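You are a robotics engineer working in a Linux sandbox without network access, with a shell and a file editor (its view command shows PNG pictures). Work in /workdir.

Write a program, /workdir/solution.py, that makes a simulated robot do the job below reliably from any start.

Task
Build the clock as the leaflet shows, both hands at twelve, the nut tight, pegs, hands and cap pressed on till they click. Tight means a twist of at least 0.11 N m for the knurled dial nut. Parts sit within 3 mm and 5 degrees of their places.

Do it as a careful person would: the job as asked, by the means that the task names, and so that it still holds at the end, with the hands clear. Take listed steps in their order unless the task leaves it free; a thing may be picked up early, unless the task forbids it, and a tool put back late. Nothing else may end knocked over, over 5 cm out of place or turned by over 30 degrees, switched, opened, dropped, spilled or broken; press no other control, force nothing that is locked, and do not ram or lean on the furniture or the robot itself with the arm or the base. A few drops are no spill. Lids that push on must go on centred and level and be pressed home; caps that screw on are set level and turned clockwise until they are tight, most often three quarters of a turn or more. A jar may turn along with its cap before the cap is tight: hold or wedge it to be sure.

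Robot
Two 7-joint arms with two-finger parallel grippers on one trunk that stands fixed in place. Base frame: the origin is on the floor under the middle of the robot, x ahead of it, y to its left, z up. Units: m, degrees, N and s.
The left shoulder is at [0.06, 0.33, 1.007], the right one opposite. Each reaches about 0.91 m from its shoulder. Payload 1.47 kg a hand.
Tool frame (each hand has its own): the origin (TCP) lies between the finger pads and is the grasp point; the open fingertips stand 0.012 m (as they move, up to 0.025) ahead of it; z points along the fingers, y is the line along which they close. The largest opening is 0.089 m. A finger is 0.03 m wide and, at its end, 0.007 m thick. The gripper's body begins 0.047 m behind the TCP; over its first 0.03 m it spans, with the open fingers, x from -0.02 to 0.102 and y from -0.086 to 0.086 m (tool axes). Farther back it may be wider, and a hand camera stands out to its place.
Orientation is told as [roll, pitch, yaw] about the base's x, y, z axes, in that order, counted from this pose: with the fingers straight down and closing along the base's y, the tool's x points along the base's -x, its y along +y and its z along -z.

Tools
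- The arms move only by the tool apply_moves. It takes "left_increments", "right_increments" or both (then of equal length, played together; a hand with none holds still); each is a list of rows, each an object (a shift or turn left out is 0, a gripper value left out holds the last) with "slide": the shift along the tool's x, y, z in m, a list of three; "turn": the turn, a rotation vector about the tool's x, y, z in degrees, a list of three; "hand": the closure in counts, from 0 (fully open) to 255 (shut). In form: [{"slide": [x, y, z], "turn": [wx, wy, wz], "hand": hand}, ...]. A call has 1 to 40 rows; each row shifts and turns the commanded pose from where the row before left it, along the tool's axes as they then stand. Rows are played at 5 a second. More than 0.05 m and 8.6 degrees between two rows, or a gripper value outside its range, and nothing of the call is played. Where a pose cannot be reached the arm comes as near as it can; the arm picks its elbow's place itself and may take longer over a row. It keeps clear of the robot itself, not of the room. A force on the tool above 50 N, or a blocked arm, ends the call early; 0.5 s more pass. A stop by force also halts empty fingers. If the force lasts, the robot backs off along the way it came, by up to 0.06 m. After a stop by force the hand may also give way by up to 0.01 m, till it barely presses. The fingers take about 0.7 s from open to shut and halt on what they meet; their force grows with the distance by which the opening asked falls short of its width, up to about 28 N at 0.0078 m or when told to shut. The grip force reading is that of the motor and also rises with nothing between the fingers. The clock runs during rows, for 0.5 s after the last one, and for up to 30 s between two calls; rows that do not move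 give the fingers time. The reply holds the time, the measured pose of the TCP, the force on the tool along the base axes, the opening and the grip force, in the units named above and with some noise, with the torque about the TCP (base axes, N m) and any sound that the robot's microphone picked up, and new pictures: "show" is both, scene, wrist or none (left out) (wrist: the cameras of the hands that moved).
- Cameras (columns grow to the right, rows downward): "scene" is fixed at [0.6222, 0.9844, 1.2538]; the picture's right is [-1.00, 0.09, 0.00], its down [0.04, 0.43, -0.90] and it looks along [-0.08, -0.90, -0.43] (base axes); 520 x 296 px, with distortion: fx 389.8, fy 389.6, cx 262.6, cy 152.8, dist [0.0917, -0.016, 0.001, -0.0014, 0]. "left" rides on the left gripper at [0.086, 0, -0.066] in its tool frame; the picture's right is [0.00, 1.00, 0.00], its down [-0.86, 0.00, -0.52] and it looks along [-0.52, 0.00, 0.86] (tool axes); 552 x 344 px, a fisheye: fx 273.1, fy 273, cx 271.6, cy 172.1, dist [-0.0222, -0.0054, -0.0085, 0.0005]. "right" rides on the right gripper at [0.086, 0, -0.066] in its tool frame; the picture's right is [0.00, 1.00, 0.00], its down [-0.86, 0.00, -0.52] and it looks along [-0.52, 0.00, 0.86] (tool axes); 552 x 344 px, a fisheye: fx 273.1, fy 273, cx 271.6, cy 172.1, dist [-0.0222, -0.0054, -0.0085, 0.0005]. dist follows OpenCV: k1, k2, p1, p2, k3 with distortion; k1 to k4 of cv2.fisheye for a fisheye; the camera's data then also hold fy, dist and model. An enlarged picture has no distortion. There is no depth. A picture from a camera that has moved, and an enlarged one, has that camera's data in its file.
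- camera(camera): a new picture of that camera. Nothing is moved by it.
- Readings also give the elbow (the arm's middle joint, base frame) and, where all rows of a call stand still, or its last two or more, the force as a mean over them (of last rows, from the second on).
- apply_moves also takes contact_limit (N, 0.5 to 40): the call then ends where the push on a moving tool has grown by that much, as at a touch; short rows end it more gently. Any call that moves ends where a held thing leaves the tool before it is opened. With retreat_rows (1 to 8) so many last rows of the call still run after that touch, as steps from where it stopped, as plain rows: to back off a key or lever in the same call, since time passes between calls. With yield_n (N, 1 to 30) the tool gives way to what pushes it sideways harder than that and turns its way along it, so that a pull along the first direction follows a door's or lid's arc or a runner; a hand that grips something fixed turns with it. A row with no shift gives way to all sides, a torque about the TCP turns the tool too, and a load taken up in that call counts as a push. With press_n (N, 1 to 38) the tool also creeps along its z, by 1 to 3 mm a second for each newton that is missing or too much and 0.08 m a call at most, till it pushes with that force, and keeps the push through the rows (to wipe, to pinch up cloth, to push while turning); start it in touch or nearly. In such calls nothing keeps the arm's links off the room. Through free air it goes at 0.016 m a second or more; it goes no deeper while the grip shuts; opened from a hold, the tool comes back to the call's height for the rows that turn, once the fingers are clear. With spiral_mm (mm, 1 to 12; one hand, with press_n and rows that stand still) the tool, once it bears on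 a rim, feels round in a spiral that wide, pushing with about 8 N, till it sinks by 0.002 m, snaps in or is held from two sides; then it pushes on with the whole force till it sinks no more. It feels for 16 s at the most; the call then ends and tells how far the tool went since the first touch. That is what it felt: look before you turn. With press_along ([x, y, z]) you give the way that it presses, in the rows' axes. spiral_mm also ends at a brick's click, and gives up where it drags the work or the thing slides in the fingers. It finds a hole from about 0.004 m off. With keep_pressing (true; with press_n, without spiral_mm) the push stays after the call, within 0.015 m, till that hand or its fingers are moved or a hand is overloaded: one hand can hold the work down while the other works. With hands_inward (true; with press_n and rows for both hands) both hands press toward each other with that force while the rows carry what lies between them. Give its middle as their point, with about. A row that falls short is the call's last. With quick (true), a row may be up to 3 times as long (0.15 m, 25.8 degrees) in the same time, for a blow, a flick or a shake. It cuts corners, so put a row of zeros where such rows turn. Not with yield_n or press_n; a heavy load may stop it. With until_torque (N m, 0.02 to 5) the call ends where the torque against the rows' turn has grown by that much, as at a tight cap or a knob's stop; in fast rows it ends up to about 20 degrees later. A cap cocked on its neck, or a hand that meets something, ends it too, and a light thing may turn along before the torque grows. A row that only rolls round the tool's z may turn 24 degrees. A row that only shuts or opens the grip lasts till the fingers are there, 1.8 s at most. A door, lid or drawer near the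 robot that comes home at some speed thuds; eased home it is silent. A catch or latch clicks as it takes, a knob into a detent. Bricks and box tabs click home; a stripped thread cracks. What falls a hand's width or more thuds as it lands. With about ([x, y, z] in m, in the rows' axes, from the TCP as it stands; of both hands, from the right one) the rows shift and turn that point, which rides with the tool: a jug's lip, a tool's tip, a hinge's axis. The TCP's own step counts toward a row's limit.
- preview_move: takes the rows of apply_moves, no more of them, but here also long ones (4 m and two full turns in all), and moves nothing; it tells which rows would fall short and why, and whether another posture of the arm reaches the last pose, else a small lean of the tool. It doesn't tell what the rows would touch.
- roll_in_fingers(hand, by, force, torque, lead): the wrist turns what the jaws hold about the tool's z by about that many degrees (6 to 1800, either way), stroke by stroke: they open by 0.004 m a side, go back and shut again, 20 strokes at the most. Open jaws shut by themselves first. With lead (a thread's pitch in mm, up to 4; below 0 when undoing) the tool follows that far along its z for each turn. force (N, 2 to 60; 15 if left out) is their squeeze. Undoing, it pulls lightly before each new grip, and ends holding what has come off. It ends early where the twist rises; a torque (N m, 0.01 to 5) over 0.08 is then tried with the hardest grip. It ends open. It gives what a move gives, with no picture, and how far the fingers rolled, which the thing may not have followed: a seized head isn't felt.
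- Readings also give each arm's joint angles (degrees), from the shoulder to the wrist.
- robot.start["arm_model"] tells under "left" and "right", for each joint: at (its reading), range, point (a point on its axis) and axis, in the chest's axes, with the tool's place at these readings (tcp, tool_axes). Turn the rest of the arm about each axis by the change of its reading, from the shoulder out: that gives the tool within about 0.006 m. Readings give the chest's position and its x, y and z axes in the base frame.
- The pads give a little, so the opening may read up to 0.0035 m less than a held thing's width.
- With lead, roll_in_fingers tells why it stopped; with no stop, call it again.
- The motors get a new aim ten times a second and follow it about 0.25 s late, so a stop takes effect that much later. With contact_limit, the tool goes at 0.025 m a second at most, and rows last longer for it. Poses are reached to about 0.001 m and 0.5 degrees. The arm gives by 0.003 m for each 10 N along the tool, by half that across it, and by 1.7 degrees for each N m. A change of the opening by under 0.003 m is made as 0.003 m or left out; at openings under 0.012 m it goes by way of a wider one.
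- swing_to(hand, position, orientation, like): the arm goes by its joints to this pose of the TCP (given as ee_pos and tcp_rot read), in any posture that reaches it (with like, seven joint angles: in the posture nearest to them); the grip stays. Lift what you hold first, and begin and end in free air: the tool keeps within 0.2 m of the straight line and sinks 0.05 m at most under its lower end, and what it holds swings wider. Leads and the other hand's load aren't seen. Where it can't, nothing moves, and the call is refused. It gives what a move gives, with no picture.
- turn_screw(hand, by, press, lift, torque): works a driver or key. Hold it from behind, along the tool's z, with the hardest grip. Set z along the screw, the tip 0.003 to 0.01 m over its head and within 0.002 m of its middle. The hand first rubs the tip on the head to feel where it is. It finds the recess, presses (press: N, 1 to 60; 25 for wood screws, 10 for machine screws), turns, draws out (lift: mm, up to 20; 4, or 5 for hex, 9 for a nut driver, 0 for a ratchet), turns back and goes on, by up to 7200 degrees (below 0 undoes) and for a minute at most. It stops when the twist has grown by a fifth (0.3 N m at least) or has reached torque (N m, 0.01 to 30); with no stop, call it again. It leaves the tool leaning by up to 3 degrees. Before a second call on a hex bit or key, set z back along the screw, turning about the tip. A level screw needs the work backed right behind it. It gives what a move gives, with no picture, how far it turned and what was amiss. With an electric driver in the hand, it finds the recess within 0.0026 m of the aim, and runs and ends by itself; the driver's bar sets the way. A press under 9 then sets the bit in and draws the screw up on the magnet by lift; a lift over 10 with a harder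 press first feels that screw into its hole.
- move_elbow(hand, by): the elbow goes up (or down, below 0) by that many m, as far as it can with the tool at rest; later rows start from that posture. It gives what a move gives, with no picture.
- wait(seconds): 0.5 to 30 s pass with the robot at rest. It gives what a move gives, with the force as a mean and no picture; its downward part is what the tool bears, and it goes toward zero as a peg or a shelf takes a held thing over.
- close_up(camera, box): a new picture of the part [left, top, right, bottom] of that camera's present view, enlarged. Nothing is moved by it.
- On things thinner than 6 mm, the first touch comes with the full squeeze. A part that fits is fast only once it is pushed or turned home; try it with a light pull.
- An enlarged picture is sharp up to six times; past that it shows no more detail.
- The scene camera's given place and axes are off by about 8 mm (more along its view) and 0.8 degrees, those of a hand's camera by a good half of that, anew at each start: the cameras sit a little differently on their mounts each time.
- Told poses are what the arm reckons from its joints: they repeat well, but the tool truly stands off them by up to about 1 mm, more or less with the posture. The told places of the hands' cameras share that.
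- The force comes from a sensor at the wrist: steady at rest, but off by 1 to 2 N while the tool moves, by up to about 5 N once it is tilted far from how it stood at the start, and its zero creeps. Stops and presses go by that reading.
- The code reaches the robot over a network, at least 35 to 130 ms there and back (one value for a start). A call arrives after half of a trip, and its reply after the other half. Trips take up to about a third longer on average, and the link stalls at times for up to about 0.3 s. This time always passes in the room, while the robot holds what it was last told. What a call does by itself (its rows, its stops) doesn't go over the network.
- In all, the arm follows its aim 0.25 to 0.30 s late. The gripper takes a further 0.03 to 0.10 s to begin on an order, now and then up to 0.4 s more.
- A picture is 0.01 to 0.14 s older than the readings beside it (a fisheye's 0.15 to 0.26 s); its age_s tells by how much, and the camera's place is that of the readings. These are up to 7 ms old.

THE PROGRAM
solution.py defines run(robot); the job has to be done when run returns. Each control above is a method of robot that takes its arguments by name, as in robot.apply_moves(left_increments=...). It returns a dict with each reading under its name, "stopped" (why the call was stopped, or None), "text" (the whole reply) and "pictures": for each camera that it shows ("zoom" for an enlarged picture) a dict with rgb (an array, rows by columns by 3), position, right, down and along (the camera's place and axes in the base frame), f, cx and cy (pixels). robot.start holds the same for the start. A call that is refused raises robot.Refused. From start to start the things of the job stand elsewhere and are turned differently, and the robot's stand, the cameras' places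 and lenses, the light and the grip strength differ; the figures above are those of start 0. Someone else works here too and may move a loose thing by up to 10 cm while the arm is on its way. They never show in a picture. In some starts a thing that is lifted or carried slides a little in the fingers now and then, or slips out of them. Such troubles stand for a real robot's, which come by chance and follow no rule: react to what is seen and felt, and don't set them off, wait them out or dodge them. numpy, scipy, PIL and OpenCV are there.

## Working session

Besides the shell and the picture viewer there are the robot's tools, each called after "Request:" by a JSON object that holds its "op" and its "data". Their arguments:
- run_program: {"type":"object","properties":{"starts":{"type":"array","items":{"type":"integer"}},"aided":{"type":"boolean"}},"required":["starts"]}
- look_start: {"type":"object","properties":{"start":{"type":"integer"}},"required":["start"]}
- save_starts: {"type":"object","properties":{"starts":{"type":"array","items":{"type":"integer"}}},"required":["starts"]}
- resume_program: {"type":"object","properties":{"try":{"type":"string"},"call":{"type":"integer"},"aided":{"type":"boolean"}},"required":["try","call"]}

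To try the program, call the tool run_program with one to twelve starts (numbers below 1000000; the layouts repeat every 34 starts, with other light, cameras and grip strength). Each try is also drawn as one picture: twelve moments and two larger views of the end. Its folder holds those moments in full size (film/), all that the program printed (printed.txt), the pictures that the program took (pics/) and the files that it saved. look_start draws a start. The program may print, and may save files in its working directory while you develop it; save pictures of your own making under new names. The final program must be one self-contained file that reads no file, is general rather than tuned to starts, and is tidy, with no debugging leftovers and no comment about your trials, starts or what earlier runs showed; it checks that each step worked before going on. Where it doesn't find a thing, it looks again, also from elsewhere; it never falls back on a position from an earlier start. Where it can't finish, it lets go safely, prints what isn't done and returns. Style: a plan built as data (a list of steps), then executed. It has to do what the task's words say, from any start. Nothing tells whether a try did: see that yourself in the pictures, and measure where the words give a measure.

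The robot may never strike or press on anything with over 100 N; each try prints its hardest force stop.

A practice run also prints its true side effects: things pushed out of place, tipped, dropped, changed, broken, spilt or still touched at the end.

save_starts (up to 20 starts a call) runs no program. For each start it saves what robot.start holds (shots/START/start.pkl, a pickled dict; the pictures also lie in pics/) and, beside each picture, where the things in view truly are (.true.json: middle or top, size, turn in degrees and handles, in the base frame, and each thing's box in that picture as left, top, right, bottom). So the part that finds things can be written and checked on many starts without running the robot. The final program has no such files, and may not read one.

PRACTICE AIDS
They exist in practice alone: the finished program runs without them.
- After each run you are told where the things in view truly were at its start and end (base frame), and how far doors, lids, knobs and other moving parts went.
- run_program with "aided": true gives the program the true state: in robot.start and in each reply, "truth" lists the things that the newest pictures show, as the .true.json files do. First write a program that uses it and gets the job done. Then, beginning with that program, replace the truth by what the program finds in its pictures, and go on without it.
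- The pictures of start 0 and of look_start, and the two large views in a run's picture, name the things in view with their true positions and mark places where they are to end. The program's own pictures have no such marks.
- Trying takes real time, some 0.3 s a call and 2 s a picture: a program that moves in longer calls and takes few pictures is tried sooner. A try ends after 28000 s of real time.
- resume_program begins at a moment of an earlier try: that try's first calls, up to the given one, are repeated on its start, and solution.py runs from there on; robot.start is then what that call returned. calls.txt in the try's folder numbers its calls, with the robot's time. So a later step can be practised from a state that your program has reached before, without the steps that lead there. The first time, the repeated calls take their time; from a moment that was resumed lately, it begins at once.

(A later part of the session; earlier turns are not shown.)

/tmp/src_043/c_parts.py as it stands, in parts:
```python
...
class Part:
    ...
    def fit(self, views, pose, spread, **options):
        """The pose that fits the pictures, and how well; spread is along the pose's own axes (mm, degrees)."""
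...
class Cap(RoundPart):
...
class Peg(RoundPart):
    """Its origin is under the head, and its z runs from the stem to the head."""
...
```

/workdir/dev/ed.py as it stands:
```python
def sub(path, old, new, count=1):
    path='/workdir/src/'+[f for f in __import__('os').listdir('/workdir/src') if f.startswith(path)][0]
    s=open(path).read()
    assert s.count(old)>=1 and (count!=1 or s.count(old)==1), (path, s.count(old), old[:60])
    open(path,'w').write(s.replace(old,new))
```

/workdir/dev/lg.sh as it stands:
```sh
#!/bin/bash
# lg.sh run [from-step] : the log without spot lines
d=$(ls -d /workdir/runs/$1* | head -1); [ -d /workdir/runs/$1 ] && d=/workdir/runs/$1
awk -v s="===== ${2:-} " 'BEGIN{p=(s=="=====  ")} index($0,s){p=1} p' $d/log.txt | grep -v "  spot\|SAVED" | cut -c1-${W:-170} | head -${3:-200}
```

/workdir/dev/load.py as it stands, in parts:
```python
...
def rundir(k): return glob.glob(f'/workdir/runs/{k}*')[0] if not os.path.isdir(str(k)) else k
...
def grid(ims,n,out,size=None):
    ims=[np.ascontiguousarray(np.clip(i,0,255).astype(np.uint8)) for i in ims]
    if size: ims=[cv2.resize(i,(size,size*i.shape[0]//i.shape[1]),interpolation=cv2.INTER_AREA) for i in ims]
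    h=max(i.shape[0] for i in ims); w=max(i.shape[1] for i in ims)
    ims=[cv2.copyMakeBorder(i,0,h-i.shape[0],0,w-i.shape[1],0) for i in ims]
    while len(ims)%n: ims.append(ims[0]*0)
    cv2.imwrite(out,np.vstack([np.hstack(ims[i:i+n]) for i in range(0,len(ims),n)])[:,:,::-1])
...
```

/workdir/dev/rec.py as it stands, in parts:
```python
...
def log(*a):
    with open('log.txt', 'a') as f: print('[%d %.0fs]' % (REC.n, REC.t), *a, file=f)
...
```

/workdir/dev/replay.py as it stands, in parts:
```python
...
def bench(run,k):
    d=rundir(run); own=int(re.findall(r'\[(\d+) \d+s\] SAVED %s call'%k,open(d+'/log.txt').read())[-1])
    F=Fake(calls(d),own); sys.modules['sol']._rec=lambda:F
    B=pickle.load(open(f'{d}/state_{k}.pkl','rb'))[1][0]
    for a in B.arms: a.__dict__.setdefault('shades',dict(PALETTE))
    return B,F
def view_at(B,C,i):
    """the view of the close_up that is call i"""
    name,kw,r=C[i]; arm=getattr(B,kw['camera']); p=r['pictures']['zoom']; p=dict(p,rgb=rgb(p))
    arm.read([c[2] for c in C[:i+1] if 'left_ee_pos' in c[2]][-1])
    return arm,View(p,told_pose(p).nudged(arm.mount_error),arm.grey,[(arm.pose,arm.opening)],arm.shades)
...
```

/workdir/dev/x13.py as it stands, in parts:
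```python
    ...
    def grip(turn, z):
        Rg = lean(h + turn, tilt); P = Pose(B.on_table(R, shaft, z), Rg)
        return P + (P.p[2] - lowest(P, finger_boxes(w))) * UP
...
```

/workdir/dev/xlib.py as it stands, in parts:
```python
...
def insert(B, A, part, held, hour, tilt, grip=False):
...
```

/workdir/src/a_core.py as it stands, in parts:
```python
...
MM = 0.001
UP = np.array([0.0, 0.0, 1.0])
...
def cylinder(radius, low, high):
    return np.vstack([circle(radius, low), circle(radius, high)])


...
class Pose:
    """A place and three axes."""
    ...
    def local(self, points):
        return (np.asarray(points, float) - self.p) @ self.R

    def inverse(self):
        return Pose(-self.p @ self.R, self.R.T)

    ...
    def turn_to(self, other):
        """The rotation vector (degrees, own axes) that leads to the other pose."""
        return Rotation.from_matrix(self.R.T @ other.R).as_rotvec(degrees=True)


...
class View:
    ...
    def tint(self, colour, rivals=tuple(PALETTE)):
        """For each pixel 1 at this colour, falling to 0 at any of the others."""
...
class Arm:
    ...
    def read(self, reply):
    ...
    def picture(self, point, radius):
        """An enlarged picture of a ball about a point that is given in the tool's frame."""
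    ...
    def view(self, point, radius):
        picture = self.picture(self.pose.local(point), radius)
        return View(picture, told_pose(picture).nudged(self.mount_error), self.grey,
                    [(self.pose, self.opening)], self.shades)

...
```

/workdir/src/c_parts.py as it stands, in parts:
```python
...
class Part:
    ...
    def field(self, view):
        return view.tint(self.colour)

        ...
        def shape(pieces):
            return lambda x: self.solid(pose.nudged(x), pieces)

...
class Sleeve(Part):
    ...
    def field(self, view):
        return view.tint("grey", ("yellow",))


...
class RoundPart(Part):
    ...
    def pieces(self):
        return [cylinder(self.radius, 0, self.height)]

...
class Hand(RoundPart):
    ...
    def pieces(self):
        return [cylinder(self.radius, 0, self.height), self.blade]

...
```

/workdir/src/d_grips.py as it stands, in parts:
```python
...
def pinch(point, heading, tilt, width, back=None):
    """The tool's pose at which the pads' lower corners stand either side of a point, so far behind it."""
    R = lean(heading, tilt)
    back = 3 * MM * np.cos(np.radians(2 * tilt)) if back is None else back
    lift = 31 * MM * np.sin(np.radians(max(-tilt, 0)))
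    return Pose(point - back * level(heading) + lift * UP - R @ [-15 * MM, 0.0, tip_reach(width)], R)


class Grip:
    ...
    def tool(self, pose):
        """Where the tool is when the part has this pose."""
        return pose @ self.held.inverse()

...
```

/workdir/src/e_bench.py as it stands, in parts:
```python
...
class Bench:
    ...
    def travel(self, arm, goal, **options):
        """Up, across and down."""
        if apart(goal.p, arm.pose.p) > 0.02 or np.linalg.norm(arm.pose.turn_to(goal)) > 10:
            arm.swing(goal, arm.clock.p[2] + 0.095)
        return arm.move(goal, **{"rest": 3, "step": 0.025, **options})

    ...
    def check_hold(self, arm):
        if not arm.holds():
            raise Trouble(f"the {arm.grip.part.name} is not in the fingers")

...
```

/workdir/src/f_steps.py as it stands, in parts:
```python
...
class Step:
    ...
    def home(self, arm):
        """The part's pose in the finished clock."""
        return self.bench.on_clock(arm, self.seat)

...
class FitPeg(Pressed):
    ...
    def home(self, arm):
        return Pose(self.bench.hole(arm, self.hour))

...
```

View /workdir/v/a.png

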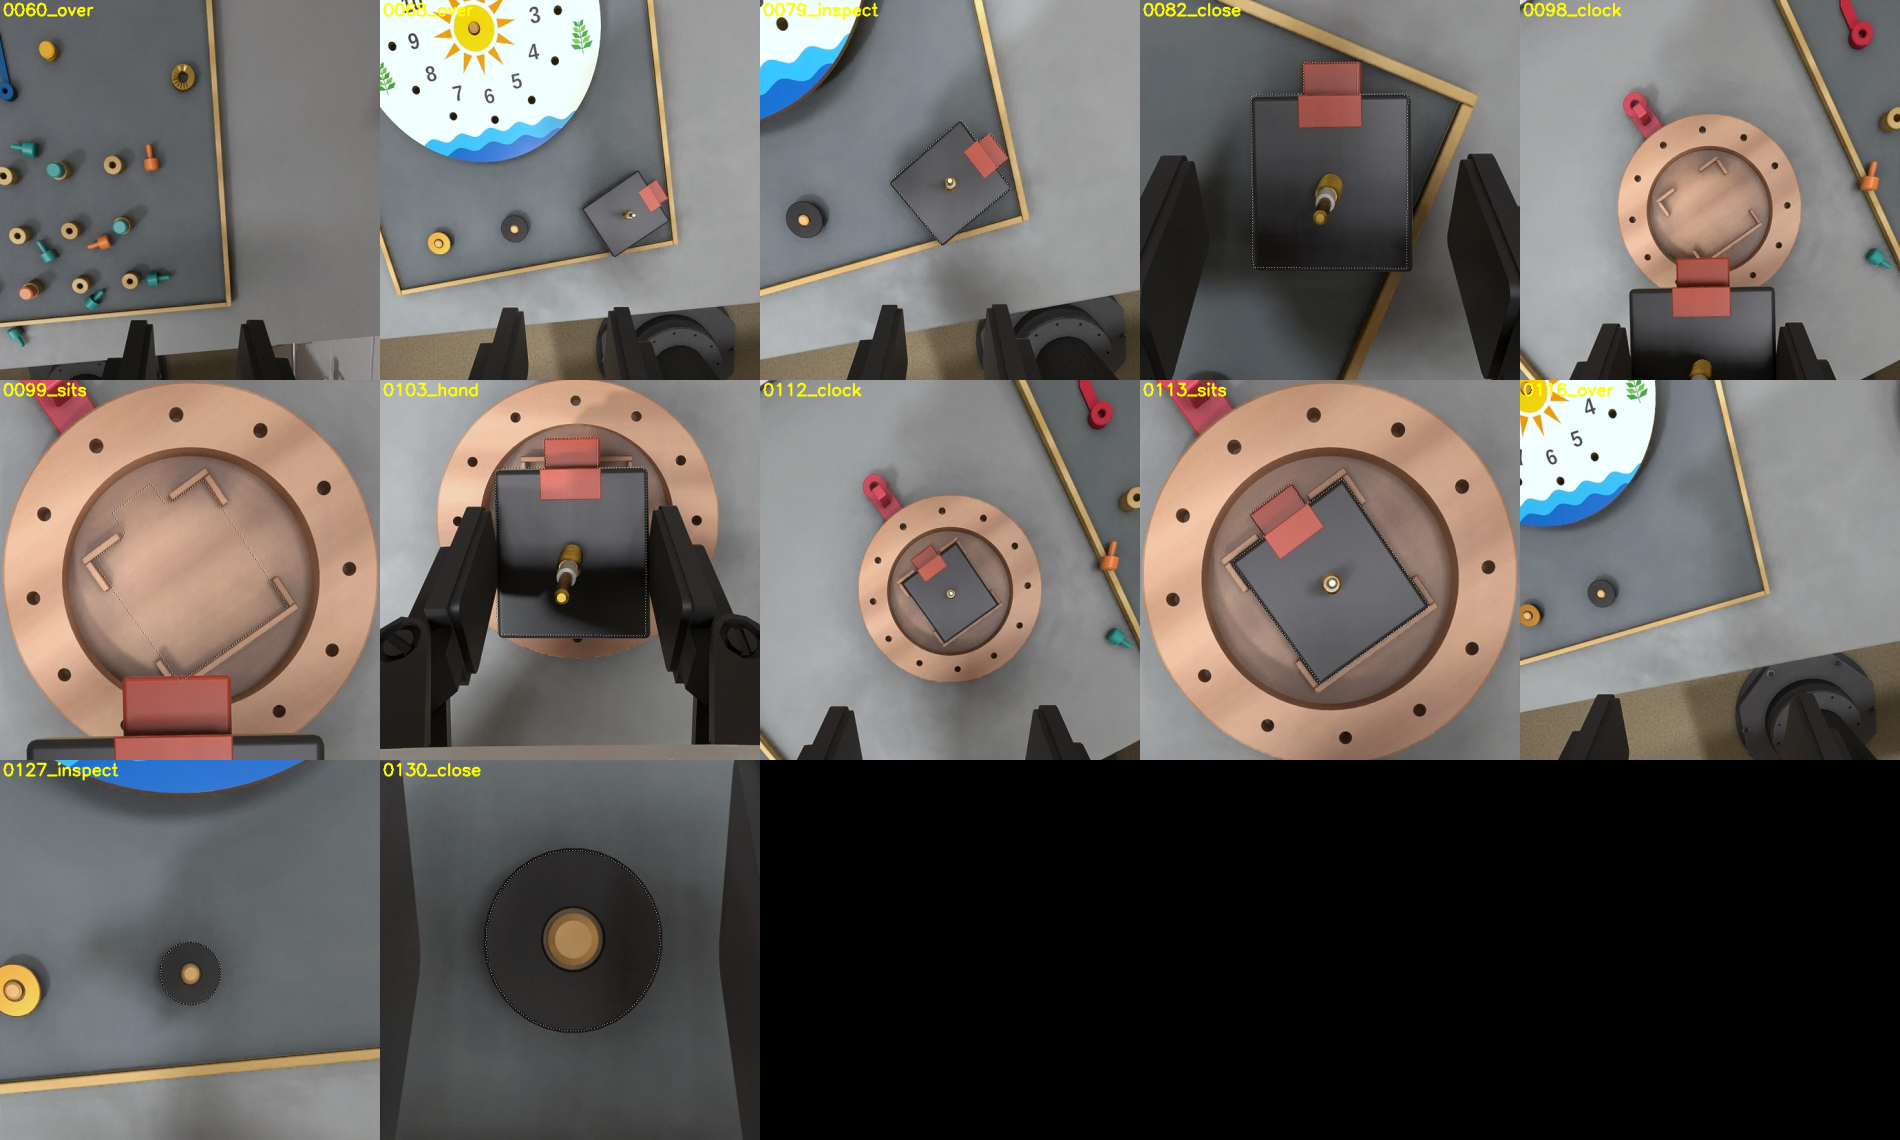

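```bash
cd /workdir && python - <<'EOF'
import sys; sys.path.insert(0,'dev')
from load import *
ims=[]
for r in ('042_start7','043_start8','043_start17'):
    fs=sorted(glob.glob(f'runs/{r}/d[0-9]*.jpg'))
    for w in ('close','hand','sits'):
        ims.append(cv2.imread([f for f in fs if w in f][-1])[:,:,::-1])
grid(ims,3,'v/a.png',500)
EOF
for r in 042_start7 043_start8 043_start17 043_start12; do W=150 dev/lg.sh $r | tail -9 | grep -v clock; done
```

```text
[1072 1403s] close [0.2, -0.1, 0.0] 1.0 w 4.6 cost 0.38 ([18.5, 0.0, 20.2], [0.1, 89.8, 0.1])
[1075 1408s] picked [0.6, 0.3, 0.0] w 4.3 [-0.3 -1.   0.6] 26.2
[1082 1418s] in hand [0.6, 0.1, 0.0] [-0.1  1.1 -0. ] 1.0
[1087 1425s] meet [600.7, -235.5, 831.2] [0.3, -0.9, 0.1] 1.0 tilt 30 [ -22.1   32.7    9.4  113.7   73.3   64.1 -175.4] [ 28.   59.9   3.1  71.6 -82.
[1089 1428s] taken [-0.3, -0.1, 0.5] w 12.0 [2.5 0.2 0.4]
[1095 1438s] REFUSED swing_to it found no way there; nothing moved
[1099 1443s] hole [[-0.2, 0.5, 0.0]]
[1100 1443s] in hand [-0.2, 0.0, -0.1] [-0.1 -0.1  0. ] 0.96
[1102 1447s] face -1.2
[972 1305s] in hand [-0.4, 0.1, 0.0] [-0.5  0.5  0. ] 0.99
[977 1312s] meet [597.4, -234.2, 846.6] [-0.6, -0.8, 0.0] 1.0 tilt 30 [ -16.7   29.6    3.7  114.9   74.9   66.4 -174.7] [ 27.9  58.3   3.   72.3 -83.
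[979 1316s] taken [0.2, 1.1, -0.2] w 12.6 [-0.3 -1.3  0.7]
[985 1325s] REFUSED swing_to it found no way there; nothing moved
[989 1330s] hole [[1.4, -0.4, 0.0]]
[990 1330s] in hand [-1.0, 0.0, -0.5] [-0.   0.8  0. ] 0.68
[992 1334s] face -1.3
[998 1341s] feel [0.0, 0.0, 0.0] [0.4, -0.2, 9.8] through 9.8
[1003 1346s] feel [1.7, 1.0, 0.0] [0.4, 0.2, 11.1] through 9.8
[948 1271s] picked [0.1, 0.4, -0.6] w 13.3 [-1.3 -0.5 -0.2] 28.0
[953 1280s] laid [654.0, -283.3, 751.3] worth 7.7 [-0.7, -0.3, -1.2]
[967 1298s] inspect teal peg ([652.9, -283.6, 749.5], [-0.1, -90.7, -0.1]) tilt 91 0.76 41.8
[971 1305s] close [0.6, -0.1, 0.0] 1.0 w 5.1 cost 0.38 ([18.5, 0.0, 19.7], [-0.0, 89.3, -0.0])
[974 1310s] picked [0.5, -0.5, 0.0] w 4.8 [-1.4 -0.5 -0.3] 26.8
[980 1318s] in hand [0.3, 0.1, 0.0] [-0.2  0.7  0. ] 0.98
[985 1326s] meet [600.9, -235.9, 844.4] [0.8, -0.3, 0.0] 1.0 tilt 30 [ -17.5   30.1    4.4  114.2   74.4   66.3 -174.1] [ 28.   59.8   2.5  69.2 -86.1
[987 1329s] taken [0.4, -0.4, -0.2] w 13.3 [-0.5  0.3  0. ]
[992 1338s] REFUSED swing_to it found no way there; nothing moved
[928 1178s] ===== 16 press a teal peg in at 10 cpu 32
[942 1193s] inspect teal peg ([580.6, -337.4, 743.9], [-117.0, -19.3, -117.3]) tilt 90 0.97 39.4
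[942 1193s] relocate  gap 2.8
[948 1202s] close [-0.2, -0.1, 0.0] 1.0 w 21.7 cost 1.44 ([-13.0, -1.3, 23.1], [85.0, 35.3, -35.1])
[951 1207s] picked [-0.2, 0.0, 0.2] w 21.5 [ 0.  -1.6  0.9] 27.9
[956 1212s] REFUSED swing_to it found no way there; nothing moved
[957 1213s] REFUSED swing_to it found no way there; nothing moved
[958 1215s] REFUSED swing_to it found no way there; nothing moved
[959 1216s] REFUSED swing_to it found no way there; nothing moved
```

View /workdir/v/a.png

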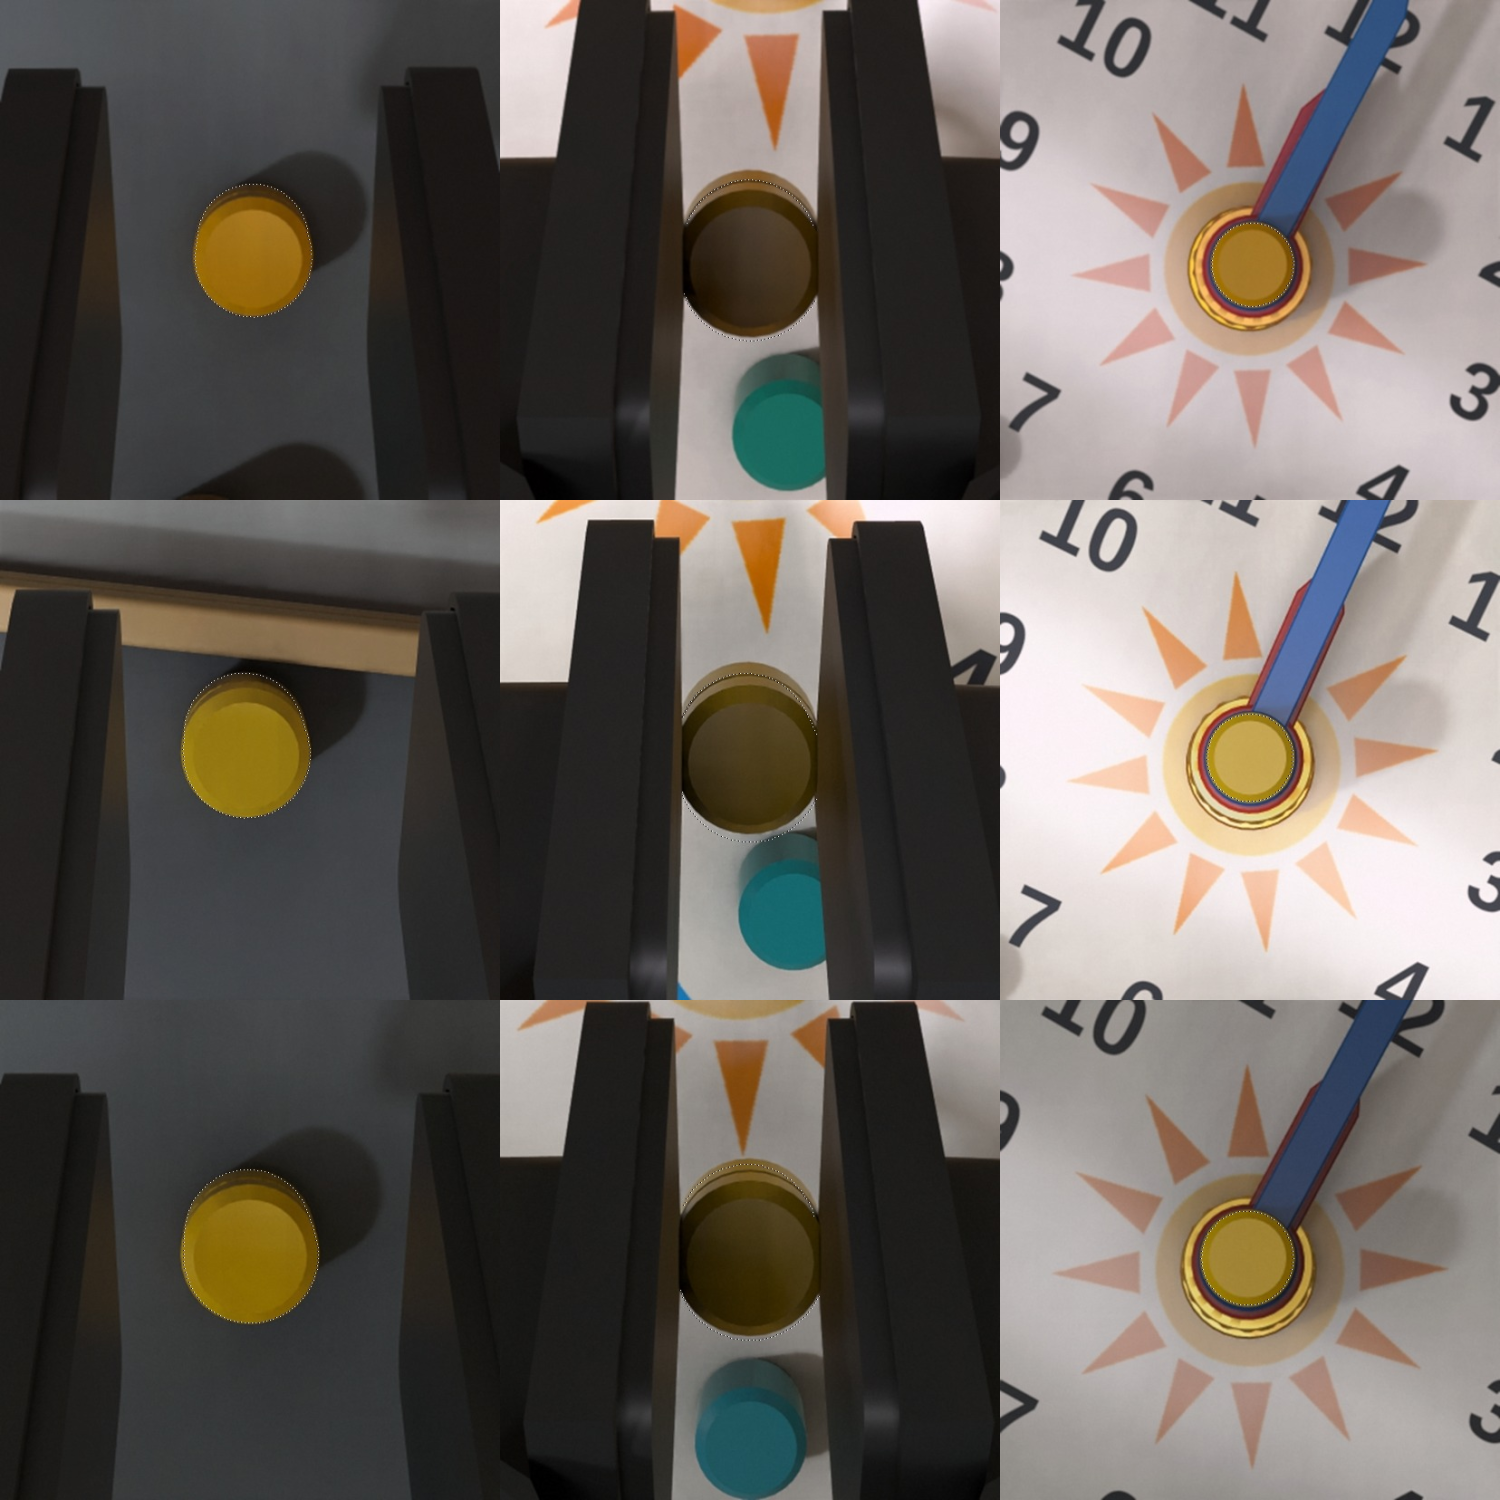

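```bash
cd /workdir && cat > dev/q10.py <<'EOF'
"""in-hand fits of cap and pegs with other fields"""
import sys; sys.path.insert(0,'/workdir/dev')
from replay import *
ims=[]
for run in sys.argv[1:]:
    B,F=bench(run,7); C=F.C; L=[l for l in open(rundir(run)+'/log.txt') if '  spot' not in l]
    for i,l in enumerate(L):
        if '=====' in l: step=l; held=None
        m=re.search(r'close .* w ([\d.]+) cost ([\d.]+) \((\[.*?\]), (\[.*?\])\)',l)
        if m: held=Pose(np.array(eval(m[3]))/1000,Rotation.from_rotvec(eval(m[4]),degrees=True).as_matrix())
        part=Cap(B.mm) if 'cap' in step else Peg(B.mm,'teal') if 'teal' in step else Peg(B.mm,'orange') if 'orange' in step else None
        if '] meet' in l:
            t=int(re.search(r'tilt (\d+)',l)[1]); held=pinch(2*MM*UP,0,t,12*B.mm).inverse()
        if 'in hand' in l and part and ('hole' in L[i-1] or 'shaft' in L[i-1]):
            n=int(l[1:].split()[0]); arm,v=view_at(B,C,n); v.pose=arm.mount; v.hands=[(Pose(),arm.opening)]
            out=[]
            for f in (lambda v:v.tint(part.colour),lambda v:np.minimum(v.tint(part.colour,('grey','blue'))/0.6,1),lambda v:np.minimum(v.tint(part.colour,('grey','blue'))/0.4,1)):
                part.field=f; s,q=part.fit([v],held,(2,2,0.3,0.5,1,0)); out.append('%s %4.1f q%.2f'%(np.round(held.local(s.p)[:2]*1000,1),np.linalg.norm(held.turn_to(s)),q))
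            print(run[-7:],n,part.name[:6],' | '.join(out))
EOF
python dev/q10.py 042_start7 043_start8 043_start17 043_start12 043_start16 | awk '{print}' | cut -c1-120
```

```text
_start7 276 orange [-0.2 -0. ]  0.0 q0.93 | [-0.2 -0. ]  0.1 q0.89 | [-0.2 -0. ]  0.2 q0.89
_start7 345 orange [ 0.1 -0.7]  0.3 q0.98 | [ 0.  -0.7]  0.2 q0.96 | [ 0.  -0.7]  0.2 q0.95
_start7 408 orange [-0.   0.9]  0.6 q0.89 | [0.  0.9]  0.8 q0.97 | [0.  0.9]  0.8 q0.97
_start7 535 orange [ 0. -0.]  0.0 q0.79 | [ 0.1 -0. ]  0.1 q0.91 | [ 0. -0.]  0.2 q0.89
_start7 591 teal p [ 0.1 -0.1]  0.2 q0.93 | [ 0.1 -0.1]  0.2 q0.94 | [ 0.1 -0.1]  0.2 q0.94
_start7 652 teal p [ 0.1 -0.4]  0.3 q0.94 | [ 0.1 -0.4]  0.3 q0.90 | [ 0.1 -0.4]  0.3 q0.89
_start7 717 teal p [ 0.1 -0.6]  0.7 q0.99 | [ 0.1 -0.6]  0.7 q0.99 | [ 0.1 -0.6]  0.7 q0.99
_start7 774 teal p [-0.1  1.6]  0.2 q0.59 | [0.  0.3]  0.0 q0.74 | [0.  0.3]  0.0 q0.76
_start7 852 teal p [-0.4  0. ]  0.7 q0.86 | [-0.3  0. ]  0.7 q0.86 | [-0.2  0. ]  0.6 q0.72
_start7 975 teal p [-1.2 -0. ]  0.7 q0.84 | [-0.2  0. ]  0.1 q0.97 | [-0.2  0. ]  0.1 q0.96
_start7 1100 teal p [-0.4 -0. ]  0.1 q0.96 | [-0.4 -0. ]  0.1 q1.00 | [-0.4 -0. ]  0.1 q1.00
_start7 1184 teal p [-1.  0.]  0.0 q0.92 | [-1.  0.]  0.0 q0.92 | [-1.  0.]  0.0 q0.94
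_start7 1662 cap [-0.4 -0.1]  0.9 q0.86 | [0.4 0. ]  0.2 q0.99 | [0.4 0. ]  0.1 q1.00
_start8 280 orange [-0.5 -0.1]  0.1 q0.92 | [-0.5 -0.1]  0.1 q0.90 | [-0.5 -0.1]  0.2 q0.83
_start8 350 orange [-0.1  0.1]  0.0 q0.79 | [-0.  0.]  0.1 q0.94 | [-0.  0.]  0.2 q0.92
_start8 538 orange [ 0.5 -0. ]  0.0 q0.75 | [ 0.5 -0. ]  0.1 q0.90 | [ 0.5 -0. ]  0.2 q0.90
_start8 632 orange [0.2 0.2]  0.1 q0.69 | [0.1 0.1]  0.1 q0.89 | [0.1 0.1]  0.2 q0.85
_start8 685 teal p [ 0.1 -0.9]  0.3 q0.91 | [ 0.1 -0.9]  0.3 q0.90 | [ 0.1 -0.6]  0.2 q0.87
_start8 784 teal p [0.  0.1]  0.3 q0.79 | [0.  0.1]  0.3 q0.77 | [-0.2 -0. ]  0.1 q0.78
_start8 858 teal p [-0.  0.]  0.0 q0.91 | [-0.  0.]  0.0 q0.97 | [-0.1  0. ]  0.0 q0.99
_start8 990 teal p [ 0.1 -0. ]  0.8 q0.66 | [ 0.1 -0. ]  0.8 q0.68 | [1.2 0. ]  0.1 q0.62
_start8 1097 teal p [-1.4 -0. ]  0.8 q0.71 | [-1.4 -0.1]  0.7 q0.68 | [-0.2  0. ]  0.1 q0.57
_start8 1212 teal p [-0.2  0. ]  0.1 q0.93 | [-0.2  0. ]  0.1 q0.95 | [-0.2  0. ]  0.1 q0.96
_start8 1341 teal p [-0.3  0. ]  0.1 q0.91 | [-0.3  0. ]  0.1 q0.91 | [-0.3  0. ]  0.1 q0.93
_start8 1444 teal p [0.4 0.5]  0.2 q0.75 | [0.3 0.5]  0.1 q0.73 | [0.1 0. ]  0.0 q0.82
_start8 1892 cap [0.3 0.1]  0.9 q0.66 | [1.3 0.1]  0.2 q0.94 | [1.2 0.1]  0.2 q0.95
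start17 237 orange [ 0.1 -0.6]  0.4 q0.78 | [ 0.  -0.6]  0.6 q0.91 | [ 0.  -0.6]  0.5 q0.91
start17 369 orange [-2.1 -0. ]  0.8 q0.72 | [-0.9 -0. ]  0.3 q0.93 | [-0.9 -0. ]  0.3 q0.93
start17 483 orange [-0.9 -0. ]  0.9 q0.75 | [ 0.2 -0. ]  0.2 q0.95 | [ 0.2 -0. ]  0.3 q0.91
start17 549 orange [ 0.1 -0.3]  0.4 q0.81 | [ 0.1 -0.3]  0.5 q0.91 | [ 0.1 -0.3]  0.5 q0.89
start17 604 teal p [ 0.3 -1.6]  0.4 q0.85 | [ 0.3 -1.6]  0.5 q0.92 | [ 0.3 -1.6]  0.4 q0.92
start17 654 teal p [ 0. -1.]  0.0 q0.99 | [ 0. -1.]  0.0 q0.99 | [ 0. -1.]  0.1 q0.99
start17 701 teal p [ 0.1 -0.6]  0.3 q0.97 | [ 0.1 -0.6]  0.3 q0.97 | [ 0.1 -0.6]  0.3 q0.97
start17 766 teal p [-0.2  0.1]  0.2 q0.55 | [-0.2 -0. ]  0.2 q0.46 | [-0.2 -0. ]  0.2 q0.44
start17 869 teal p [-1.6 -0.1]  0.8 q0.73 | [-0.4 -0. ]  0.2 q0.67 | [-0.5 -0. ]  0.2 q0.64
start17 997 teal p [-0.7 -0. ]  0.2 q0.90 | [-0.8 -0. ]  0.2 q0.94 | [-0.8 -0. ]  0.3 q0.94
start17 1120 teal p [ 0.2 -0.7]  0.6 q0.83 | [ 0.2 -0.7]  0.7 q0.84 | [ 0.1 -0.5]  0.3 q0.78
start17 1279 teal p [-1.  -0.1]  0.8 q0.70 | [-1.  -0.1]  0.8 q0.67 | [ 0.1 -0. ]  0.2 q0.91
start17 1703 cap [-0.4  0.1]  0.4 q0.68 | [-0.1  0.1]  0.1 q0.97 | [-0.   0.1]  0.2 q1.00
start12 225 orange [-0.1  0.2]  0.4 q0.89 | [-0.1  0.2]  0.4 q0.92 | [-0.1  0.2]  0.4 q0.90
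start12 274 orange [-0.2  0.6]  0.3 q0.95 | [-0.2  0.6]  0.4 q0.93 | [-0.2  0.6]  0.4 q0.93
start12 342 orange [-0.5 -0. ]  0.1 q0.96 | [-0.5 -0. ]  0.2 q1.00 | [-0.5 -0. ]  0.2 q1.00
start12 394 orange [-0.1  0.3]  0.2 q0.95 | [-0.1  0.3]  0.1 q0.99 | [-0.1  0.3]  0.2 q0.99
start12 446 teal p [ 0.  -0.2]  0.0 q0.93 | [ 0.  -0.2]  0.0 q0.94 | [ 0.  -0.2]  0.0 q0.95
start12 496 teal p [-0.1  0.1]  0.2 q0.87 | [-0.1  0.1]  0.3 q0.91 | [-0.1  0.1]  0.3 q0.92
start12 595 teal p [-1.6  0.1]  0.8 q0.72 | [-1.5  0.1]  0.7 q0.70 | [-0.6  0. ]  0.1 q0.84
start12 710 teal p [-2.1  0. ]  0.6 q0.81 | [-1.  0.]  0.2 q0.56 | [-1.1 -0. ]  0.2 q0.53
start12 818 teal p [-1.3  0.1]  0.7 q0.80 | [-1.3  0.1]  0.7 q0.79 | [-1.3  0.1]  0.7 q0.88
start12 887 teal p [0.  0.3]  0.2 q0.70 | [-0.6  0. ]  0.0 q0.59 | [-0.7 -0. ]  0.0 q0.55
start12 1008 teal p [-0.8 -0. ]  0.1 q0.97 | [-0.8 -0. ]  0.1 q1.00 | [-0.8 -0. ]  0.1 q1.00
start12 1086 teal p [-0.7  0. ]  0.1 q0.96 | [-0.7  0. ]  0.1 q0.99 | [-0.7  0. ]  0.1 q1.00
start12 1545 cap [-1.1 -0. ]  0.5 q1.00 | [-1.1 -0. ]  0.2 q0.95 | [-1. -0.]  0.2 q0.91
start16 268 orange [-0.1  0.4]  0.6 q0.84 | [-0.1  0.4]  0.6 q0.96 | [-0.1  0.4]  0.6 q0.95
start16 362 orange [-1.2  0. ]  0.8 q0.60 | [-0.1 -0. ]  0.2 q0.94 | [-0.1  0. ]  0.2 q0.92
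start16 470 orange [-1.2 -0.1]  0.5 q0.59 | [-0.3  0.1]  0.2 q0.95 | [-0.4  0.1]  0.2 q0.94
start16 569 orange [-1.9 -0. ]  0.8 q0.57 | [-0.6 -0. ]  0.2 q0.91 | [-0.6 -0. ]  0.2 q0.94
start16 639 teal p [-0.1 -0.8]  1.0 q0.81 | [-0.1 -0.8]  1.0 q0.81 | [ 0.1 -0.5]  0.1 q0.95
start16 692 teal p [-0.   0.3]  0.6 q0.88 | [-0.   0.3]  0.6 q0.88 | [-0.   0.3]  0.7 q0.89
start16 790 teal p [-1.  -0.1]  0.8 q0.45 | [-0.7 -0.1]  0.7 q0.59 | [ 0.4 -0. ]  0.1 q0.86
start16 890 teal p [-1.7 -0. ]  0.8 q0.63 | [-1.6 -0. ]  0.7 q0.65 | [0.1 0. ]  0.5 q0.53
```

```bash
cd /workdir && cat > dev/q11.py <<'EOF'
import sys; sys.path.insert(0,'/workdir/dev')
from replay import *
rows=[[],[],[]]
for run,ns in (('043_start8',(990,1097)),('043_start17',(766,869)),('043_start12',(710,887)),('043_start16',(890,))):
    B,F=bench(run,7)
    for n in ns:
        arm,v=view_at(B,F.C,n); c=lambda a:a[a.shape[0]//4:-a.shape[0]//4,a.shape[1]//4:-a.shape[1]//4]
        rows[0].append(c(v.rgb)*1.4); rows[1].append(c(np.dstack([v.tint('teal',('grey','blue'))*255]*3))); rows[2].append(c(np.dstack([(v.light-2.8)*90]*3)))
grid(sum(rows,[]),7,'v/a.png',260)
EOF
python dev/q11.py
```

```text
(no output)
```

View /workdir/v/a.png

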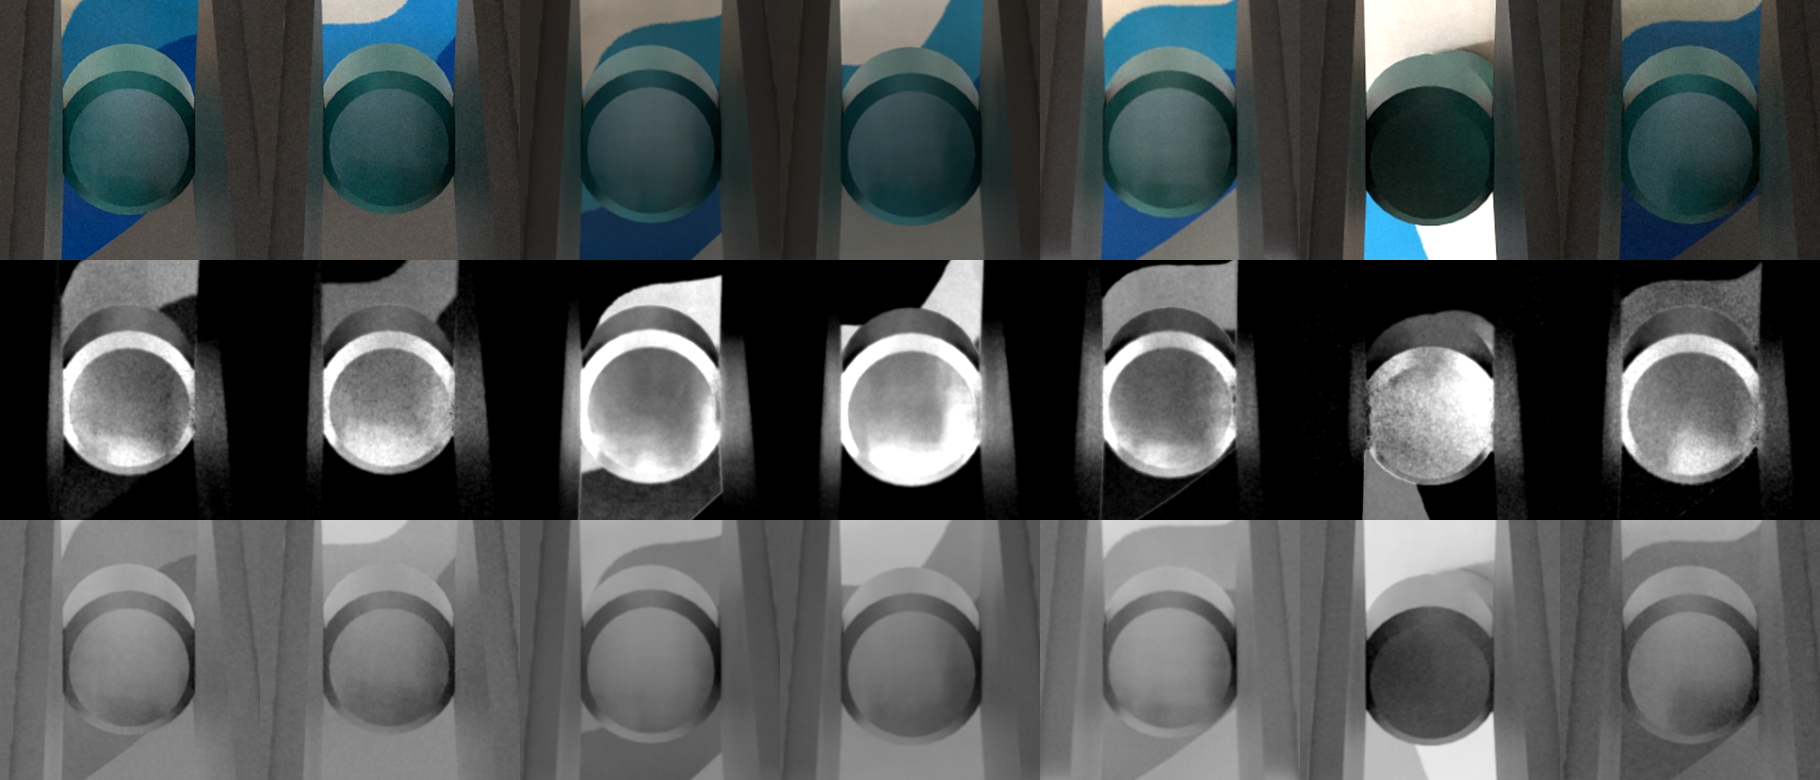

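```bash
cd /workdir && cat > /tmp/e2.py <<'EOF'
import sys; sys.path.insert(0,'/workdir/dev')
from ed import sub
sub('c','''class Hand(RoundPart):''','''class Crown(Part):
    """A peg's head or the cap as the hand that holds it sees it: the side is pale, the upper edge is plain."""

    def __init__(self, part):
        self.mm, self.colour, edge = part.mm, part.colour, part.height - 0.9
        self.pieces = [cylinder(part.radius, edge - 0.1, edge), cylinder(part.radius, 0, edge)]

    def layers(self, view, pose):
        tint = view.tint(self.colour, ("grey", "blue"))
        return [(self.field(view), self.pieces[:1]), (np.minimum(tint, 0.4), self.pieces[1:])]


class Hand(RoundPart):''')
sub('e','''    def look_in_hand(self, arm, spread):
        """Corrects the held part's pose in the fingers by a picture."""
        self.check_hold(arm)
        part, held = arm.grip.part, arm.grip.held
''','''    def look_in_hand(self, arm, part, spread):
        """Corrects the held part's pose in the fingers by a picture."""
        self.check_hold(arm)
        held = arm.grip.held
''')
sub('e','self.look_in_hand(giver, (0.3','self.look_in_hand(giver, peg, (0.3')
sub('f','bench.look_in_hand(arm, (2, 2, 0.3, 0.3, 1, 1))','bench.look_in_hand(arm, self.part, (2, 2, 0.3, 0.3, 1, 1))')
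sub('f','bench.look_in_hand(arm, (2, 2, 0.3, 0.5, 2, 3))','bench.look_in_hand(arm, self.part, (2, 2, 0.3, 0.5, 2, 3))')
sub('f','bench.look_in_hand(arm, (2, 2, 0.3, 0.5, 1, 0))','bench.look_in_hand(arm, Crown(self.part), (2, 2, 0.3, 1, 1, 0))')
sub('f','''    kind, seat, travel = Cap, 52.3, 7.0
''','''    kind, seat, travel = Cap, 52.3, 7.0

    def look_in_hand(self, arm):
        self.bench.look_in_hand(arm, Crown(self.part), (2, 2, 0.3, 1, 1, 0))
''')
sub('f','bench.travel(arm, arm.grip.tool(self.home(arm)) + 0.06 * UP)','bench.travel(arm, arm.grip.tool(self.home(arm)) + arm.clock.R @ [-0.03, 0, 0.06])')
EOF
python /tmp/e2.py && python - <<'EOF'
s=open('/workdir/dev/q10.py').read()
a=s.index("            for f in (lambda"); b=s.index("            print(run")
s=s[:a]+'''            for P in (part,Crown(part)):
                s,q=P.fit([v],held,(2,2,0.3,1,1,0)); tip=np.array([0,0,-0.012*isinstance(part,Peg)]); out.append('%s %4.1f q%.2f'%(np.round((s(tip)-held(tip))*1000,1),np.linalg.norm(held.turn_to(s)),q))
'''+s[b:]
open('/workdir/dev/q10.py','w').write(s)
EOF
python dev/q10.py 043_start8 043_start17 043_start12 043_start16 | cut -c1-120
```

```text
_start8 280 orange [-0.4  0.  -0.3]  0.1 q0.92 | [-0.4  0.1 -0.3]  0.2 q0.88
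_start8 350 orange [-0. -0. -0.]  0.1 q0.75 | [-0.1  0.  -0.1]  0.3 q0.91
_start8 538 orange [0.4 0.  0.2]  0.1 q0.75 | [0.3 0.1 0.1]  0.8 q0.94
_start8 632 orange [ 0.2 -0.1  0.1]  0.4 q0.67 | [ 0.1 -0.1  0. ]  0.1 q0.89
_start8 685 teal p [ 0.7 -0.1  0.4]  0.7 q0.91 | [0.7 0.1 0.4]  0.5 q0.76
_start8 784 teal p [-0.  0.  0.]  0.6 q0.85 | [-0.1  0.   0. ]  0.4 q0.80
_start8 858 teal p [-0. -0. -0.]  0.0 q0.91 | [-0.1 -0.  -0.1]  0.4 q0.93
_start8 990 teal p [-0.1  0.1  0. ]  0.8 q0.67 | [ 1.1 -0.   0.6]  0.2 q0.81
_start8 1097 teal p [-1.4  0.1 -0.7]  0.8 q0.71 | [-0.2 -0.  -0.2]  0.2 q0.79
_start8 1212 teal p [-0.1  0.  -0.1]  0.1 q0.94 | [-0.2  0.  -0.2]  0.4 q0.94
_start8 1341 teal p [-0.2  0.  -0.1]  0.1 q0.91 | [-0.3  0.  -0.2]  0.4 q0.93
_start8 1444 teal p [ 0.3 -0.3  0.2]  0.5 q0.76 | [ 0.1 -0.1  0. ]  0.3 q0.81
_start8 1892 cap [ 0.2 -0.   0.3]  1.0 q0.67 | [0.9 0.  0.6]  0.7 q0.97
start17 237 orange [0.4 0.  0.2]  0.5 q0.75 | [0.3 0.1 0.2]  1.3 q0.90
start17 369 orange [-2.   0.  -1.1]  0.8 q0.73 | [-0.8  0.1 -0.5]  0.2 q0.96
start17 483 orange [-1.   0.1 -0.5]  0.9 q0.72 | [0.1 0.1 0. ]  0.4 q0.97
start17 549 orange [ 0.2 -0.   0.1]  0.5 q0.81 | [0.1 0.  0.1]  1.2 q0.89
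start17 604 teal p [ 1.3 -0.   0.6]  1.0 q0.80 | [1.2 0.  0.6]  1.5 q0.97
start17 654 teal p [ 0.9 -0.   0.5]  0.1 q0.99 | [ 0.8 -0.   0.4]  0.5 q0.96
start17 701 teal p [ 0.4 -0.   0.2]  0.7 q0.96 | [ 0.3 -0.   0.1]  1.4 q0.95
start17 766 teal p [-0.1 -0.1 -0.1]  0.3 q0.56 | [-0.1  0.1 -0.2]  0.4 q0.72
start17 869 teal p [-1.5  0.1 -0.8]  0.8 q0.73 | [-0.4 -0.  -0.3]  0.3 q0.83
start17 997 teal p [-0.6  0.1 -0.4]  0.2 q0.90 | [-0.8  0.1 -0.5]  0.6 q0.97
start17 1120 teal p [0.4 0.  0.2]  1.1 q0.84 | [ 0.5 -0.1  0.3]  0.7 q0.73
start17 1279 teal p [-1.1  0.1 -0.5]  0.8 q0.70 | [0.1 0.1 0. ]  0.1 q0.94
start17 1703 cap [-0.3 -0.2 -0.2]  0.4 q0.68 | [-0.2 -0.  -0.2]  1.1 q0.97
start12 225 orange [-0.2  0.1 -0.1]  0.4 q0.89 | [-0.3 -0.  -0.2]  1.2 q0.92
start12 274 orange [-0.5  0.2 -0.2]  0.5 q0.95 | [-0.5  0.3 -0.3]  1.0 q0.94
start12 342 orange [-0.4  0.1 -0.2]  0.3 q0.96 | [-0.6  0.1 -0.4]  0.8 q0.99
start12 394 orange [-0.2  0.  -0.1]  0.2 q0.95 | [-0.4  0.1 -0.2]  0.6 q0.99
start12 446 teal p [ 0.2 -0.   0.1]  0.1 q0.93 | [0. 0. 0.]  0.7 q0.89
start12 496 teal p [-0.  0. -0.]  0.3 q0.88 | [-0.2 -0.  -0.1]  0.8 q0.88
start12 595 teal p [-1.5 -0.1 -0.8]  0.8 q0.72 | [-0.5  0.1 -0.3]  0.4 q0.88
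start12 710 teal p [-1.9 -0.  -1.1]  0.6 q0.81 | [-0.9  0.  -0.6]  0.2 q0.80
start12 818 teal p [-1.3 -0.1 -0.7]  0.7 q0.80 | [-0.2  0.  -0.2]  0.3 q0.77
start12 887 teal p [-0.2  0.  -0.1]  0.3 q0.70 | [-0.3  0.  -0.1]  0.2 q0.76
start12 1008 teal p [-0.7  0.  -0.4]  0.2 q0.97 | [-0.7  0.  -0.4]  0.2 q1.00
start12 1086 teal p [-0.6 -0.  -0.4]  0.1 q0.96 | [-0.6  0.  -0.4]  0.2 q0.97
start12 1545 cap [-0.8  0.  -0.7]  0.5 q1.00 | [-0.8  0.  -0.7]  0.5 q0.95
start16 268 orange [-0.4  0.2 -0.2]  0.6 q0.85 | [-0.5  0.1 -0.3]  1.0 q0.91
start16 362 orange [-1.3  0.1 -0.6]  0.8 q0.62 | [-0.1 -0.  -0.1]  0.2 q0.91
start16 470 orange [-1.1  0.1 -0.6]  0.6 q0.59 | [-0.4 -0.3 -0.3]  1.2 q0.97
start16 569 orange [-1.8  0.1 -0.9]  0.8 q0.57 | [-0.6  0.1 -0.4]  0.4 q0.94
start16 639 teal p [0.7 0.1 0.4]  1.0 q0.80 | [0.4 0.1 0.2]  0.4 q0.80
start16 692 teal p [-0.3  0.1 -0.1]  0.7 q0.88 | [-0.4  0.1 -0.2]  0.9 q0.83
start16 790 teal p [-1.   0.1 -0.5]  0.8 q0.45 | [0.4 0.1 0.2]  0.2 q0.85
start16 890 teal p [-1.6  0.1 -0.8]  0.8 q0.66 | [-0.3  0.  -0.2]  0.0 q0.75
```

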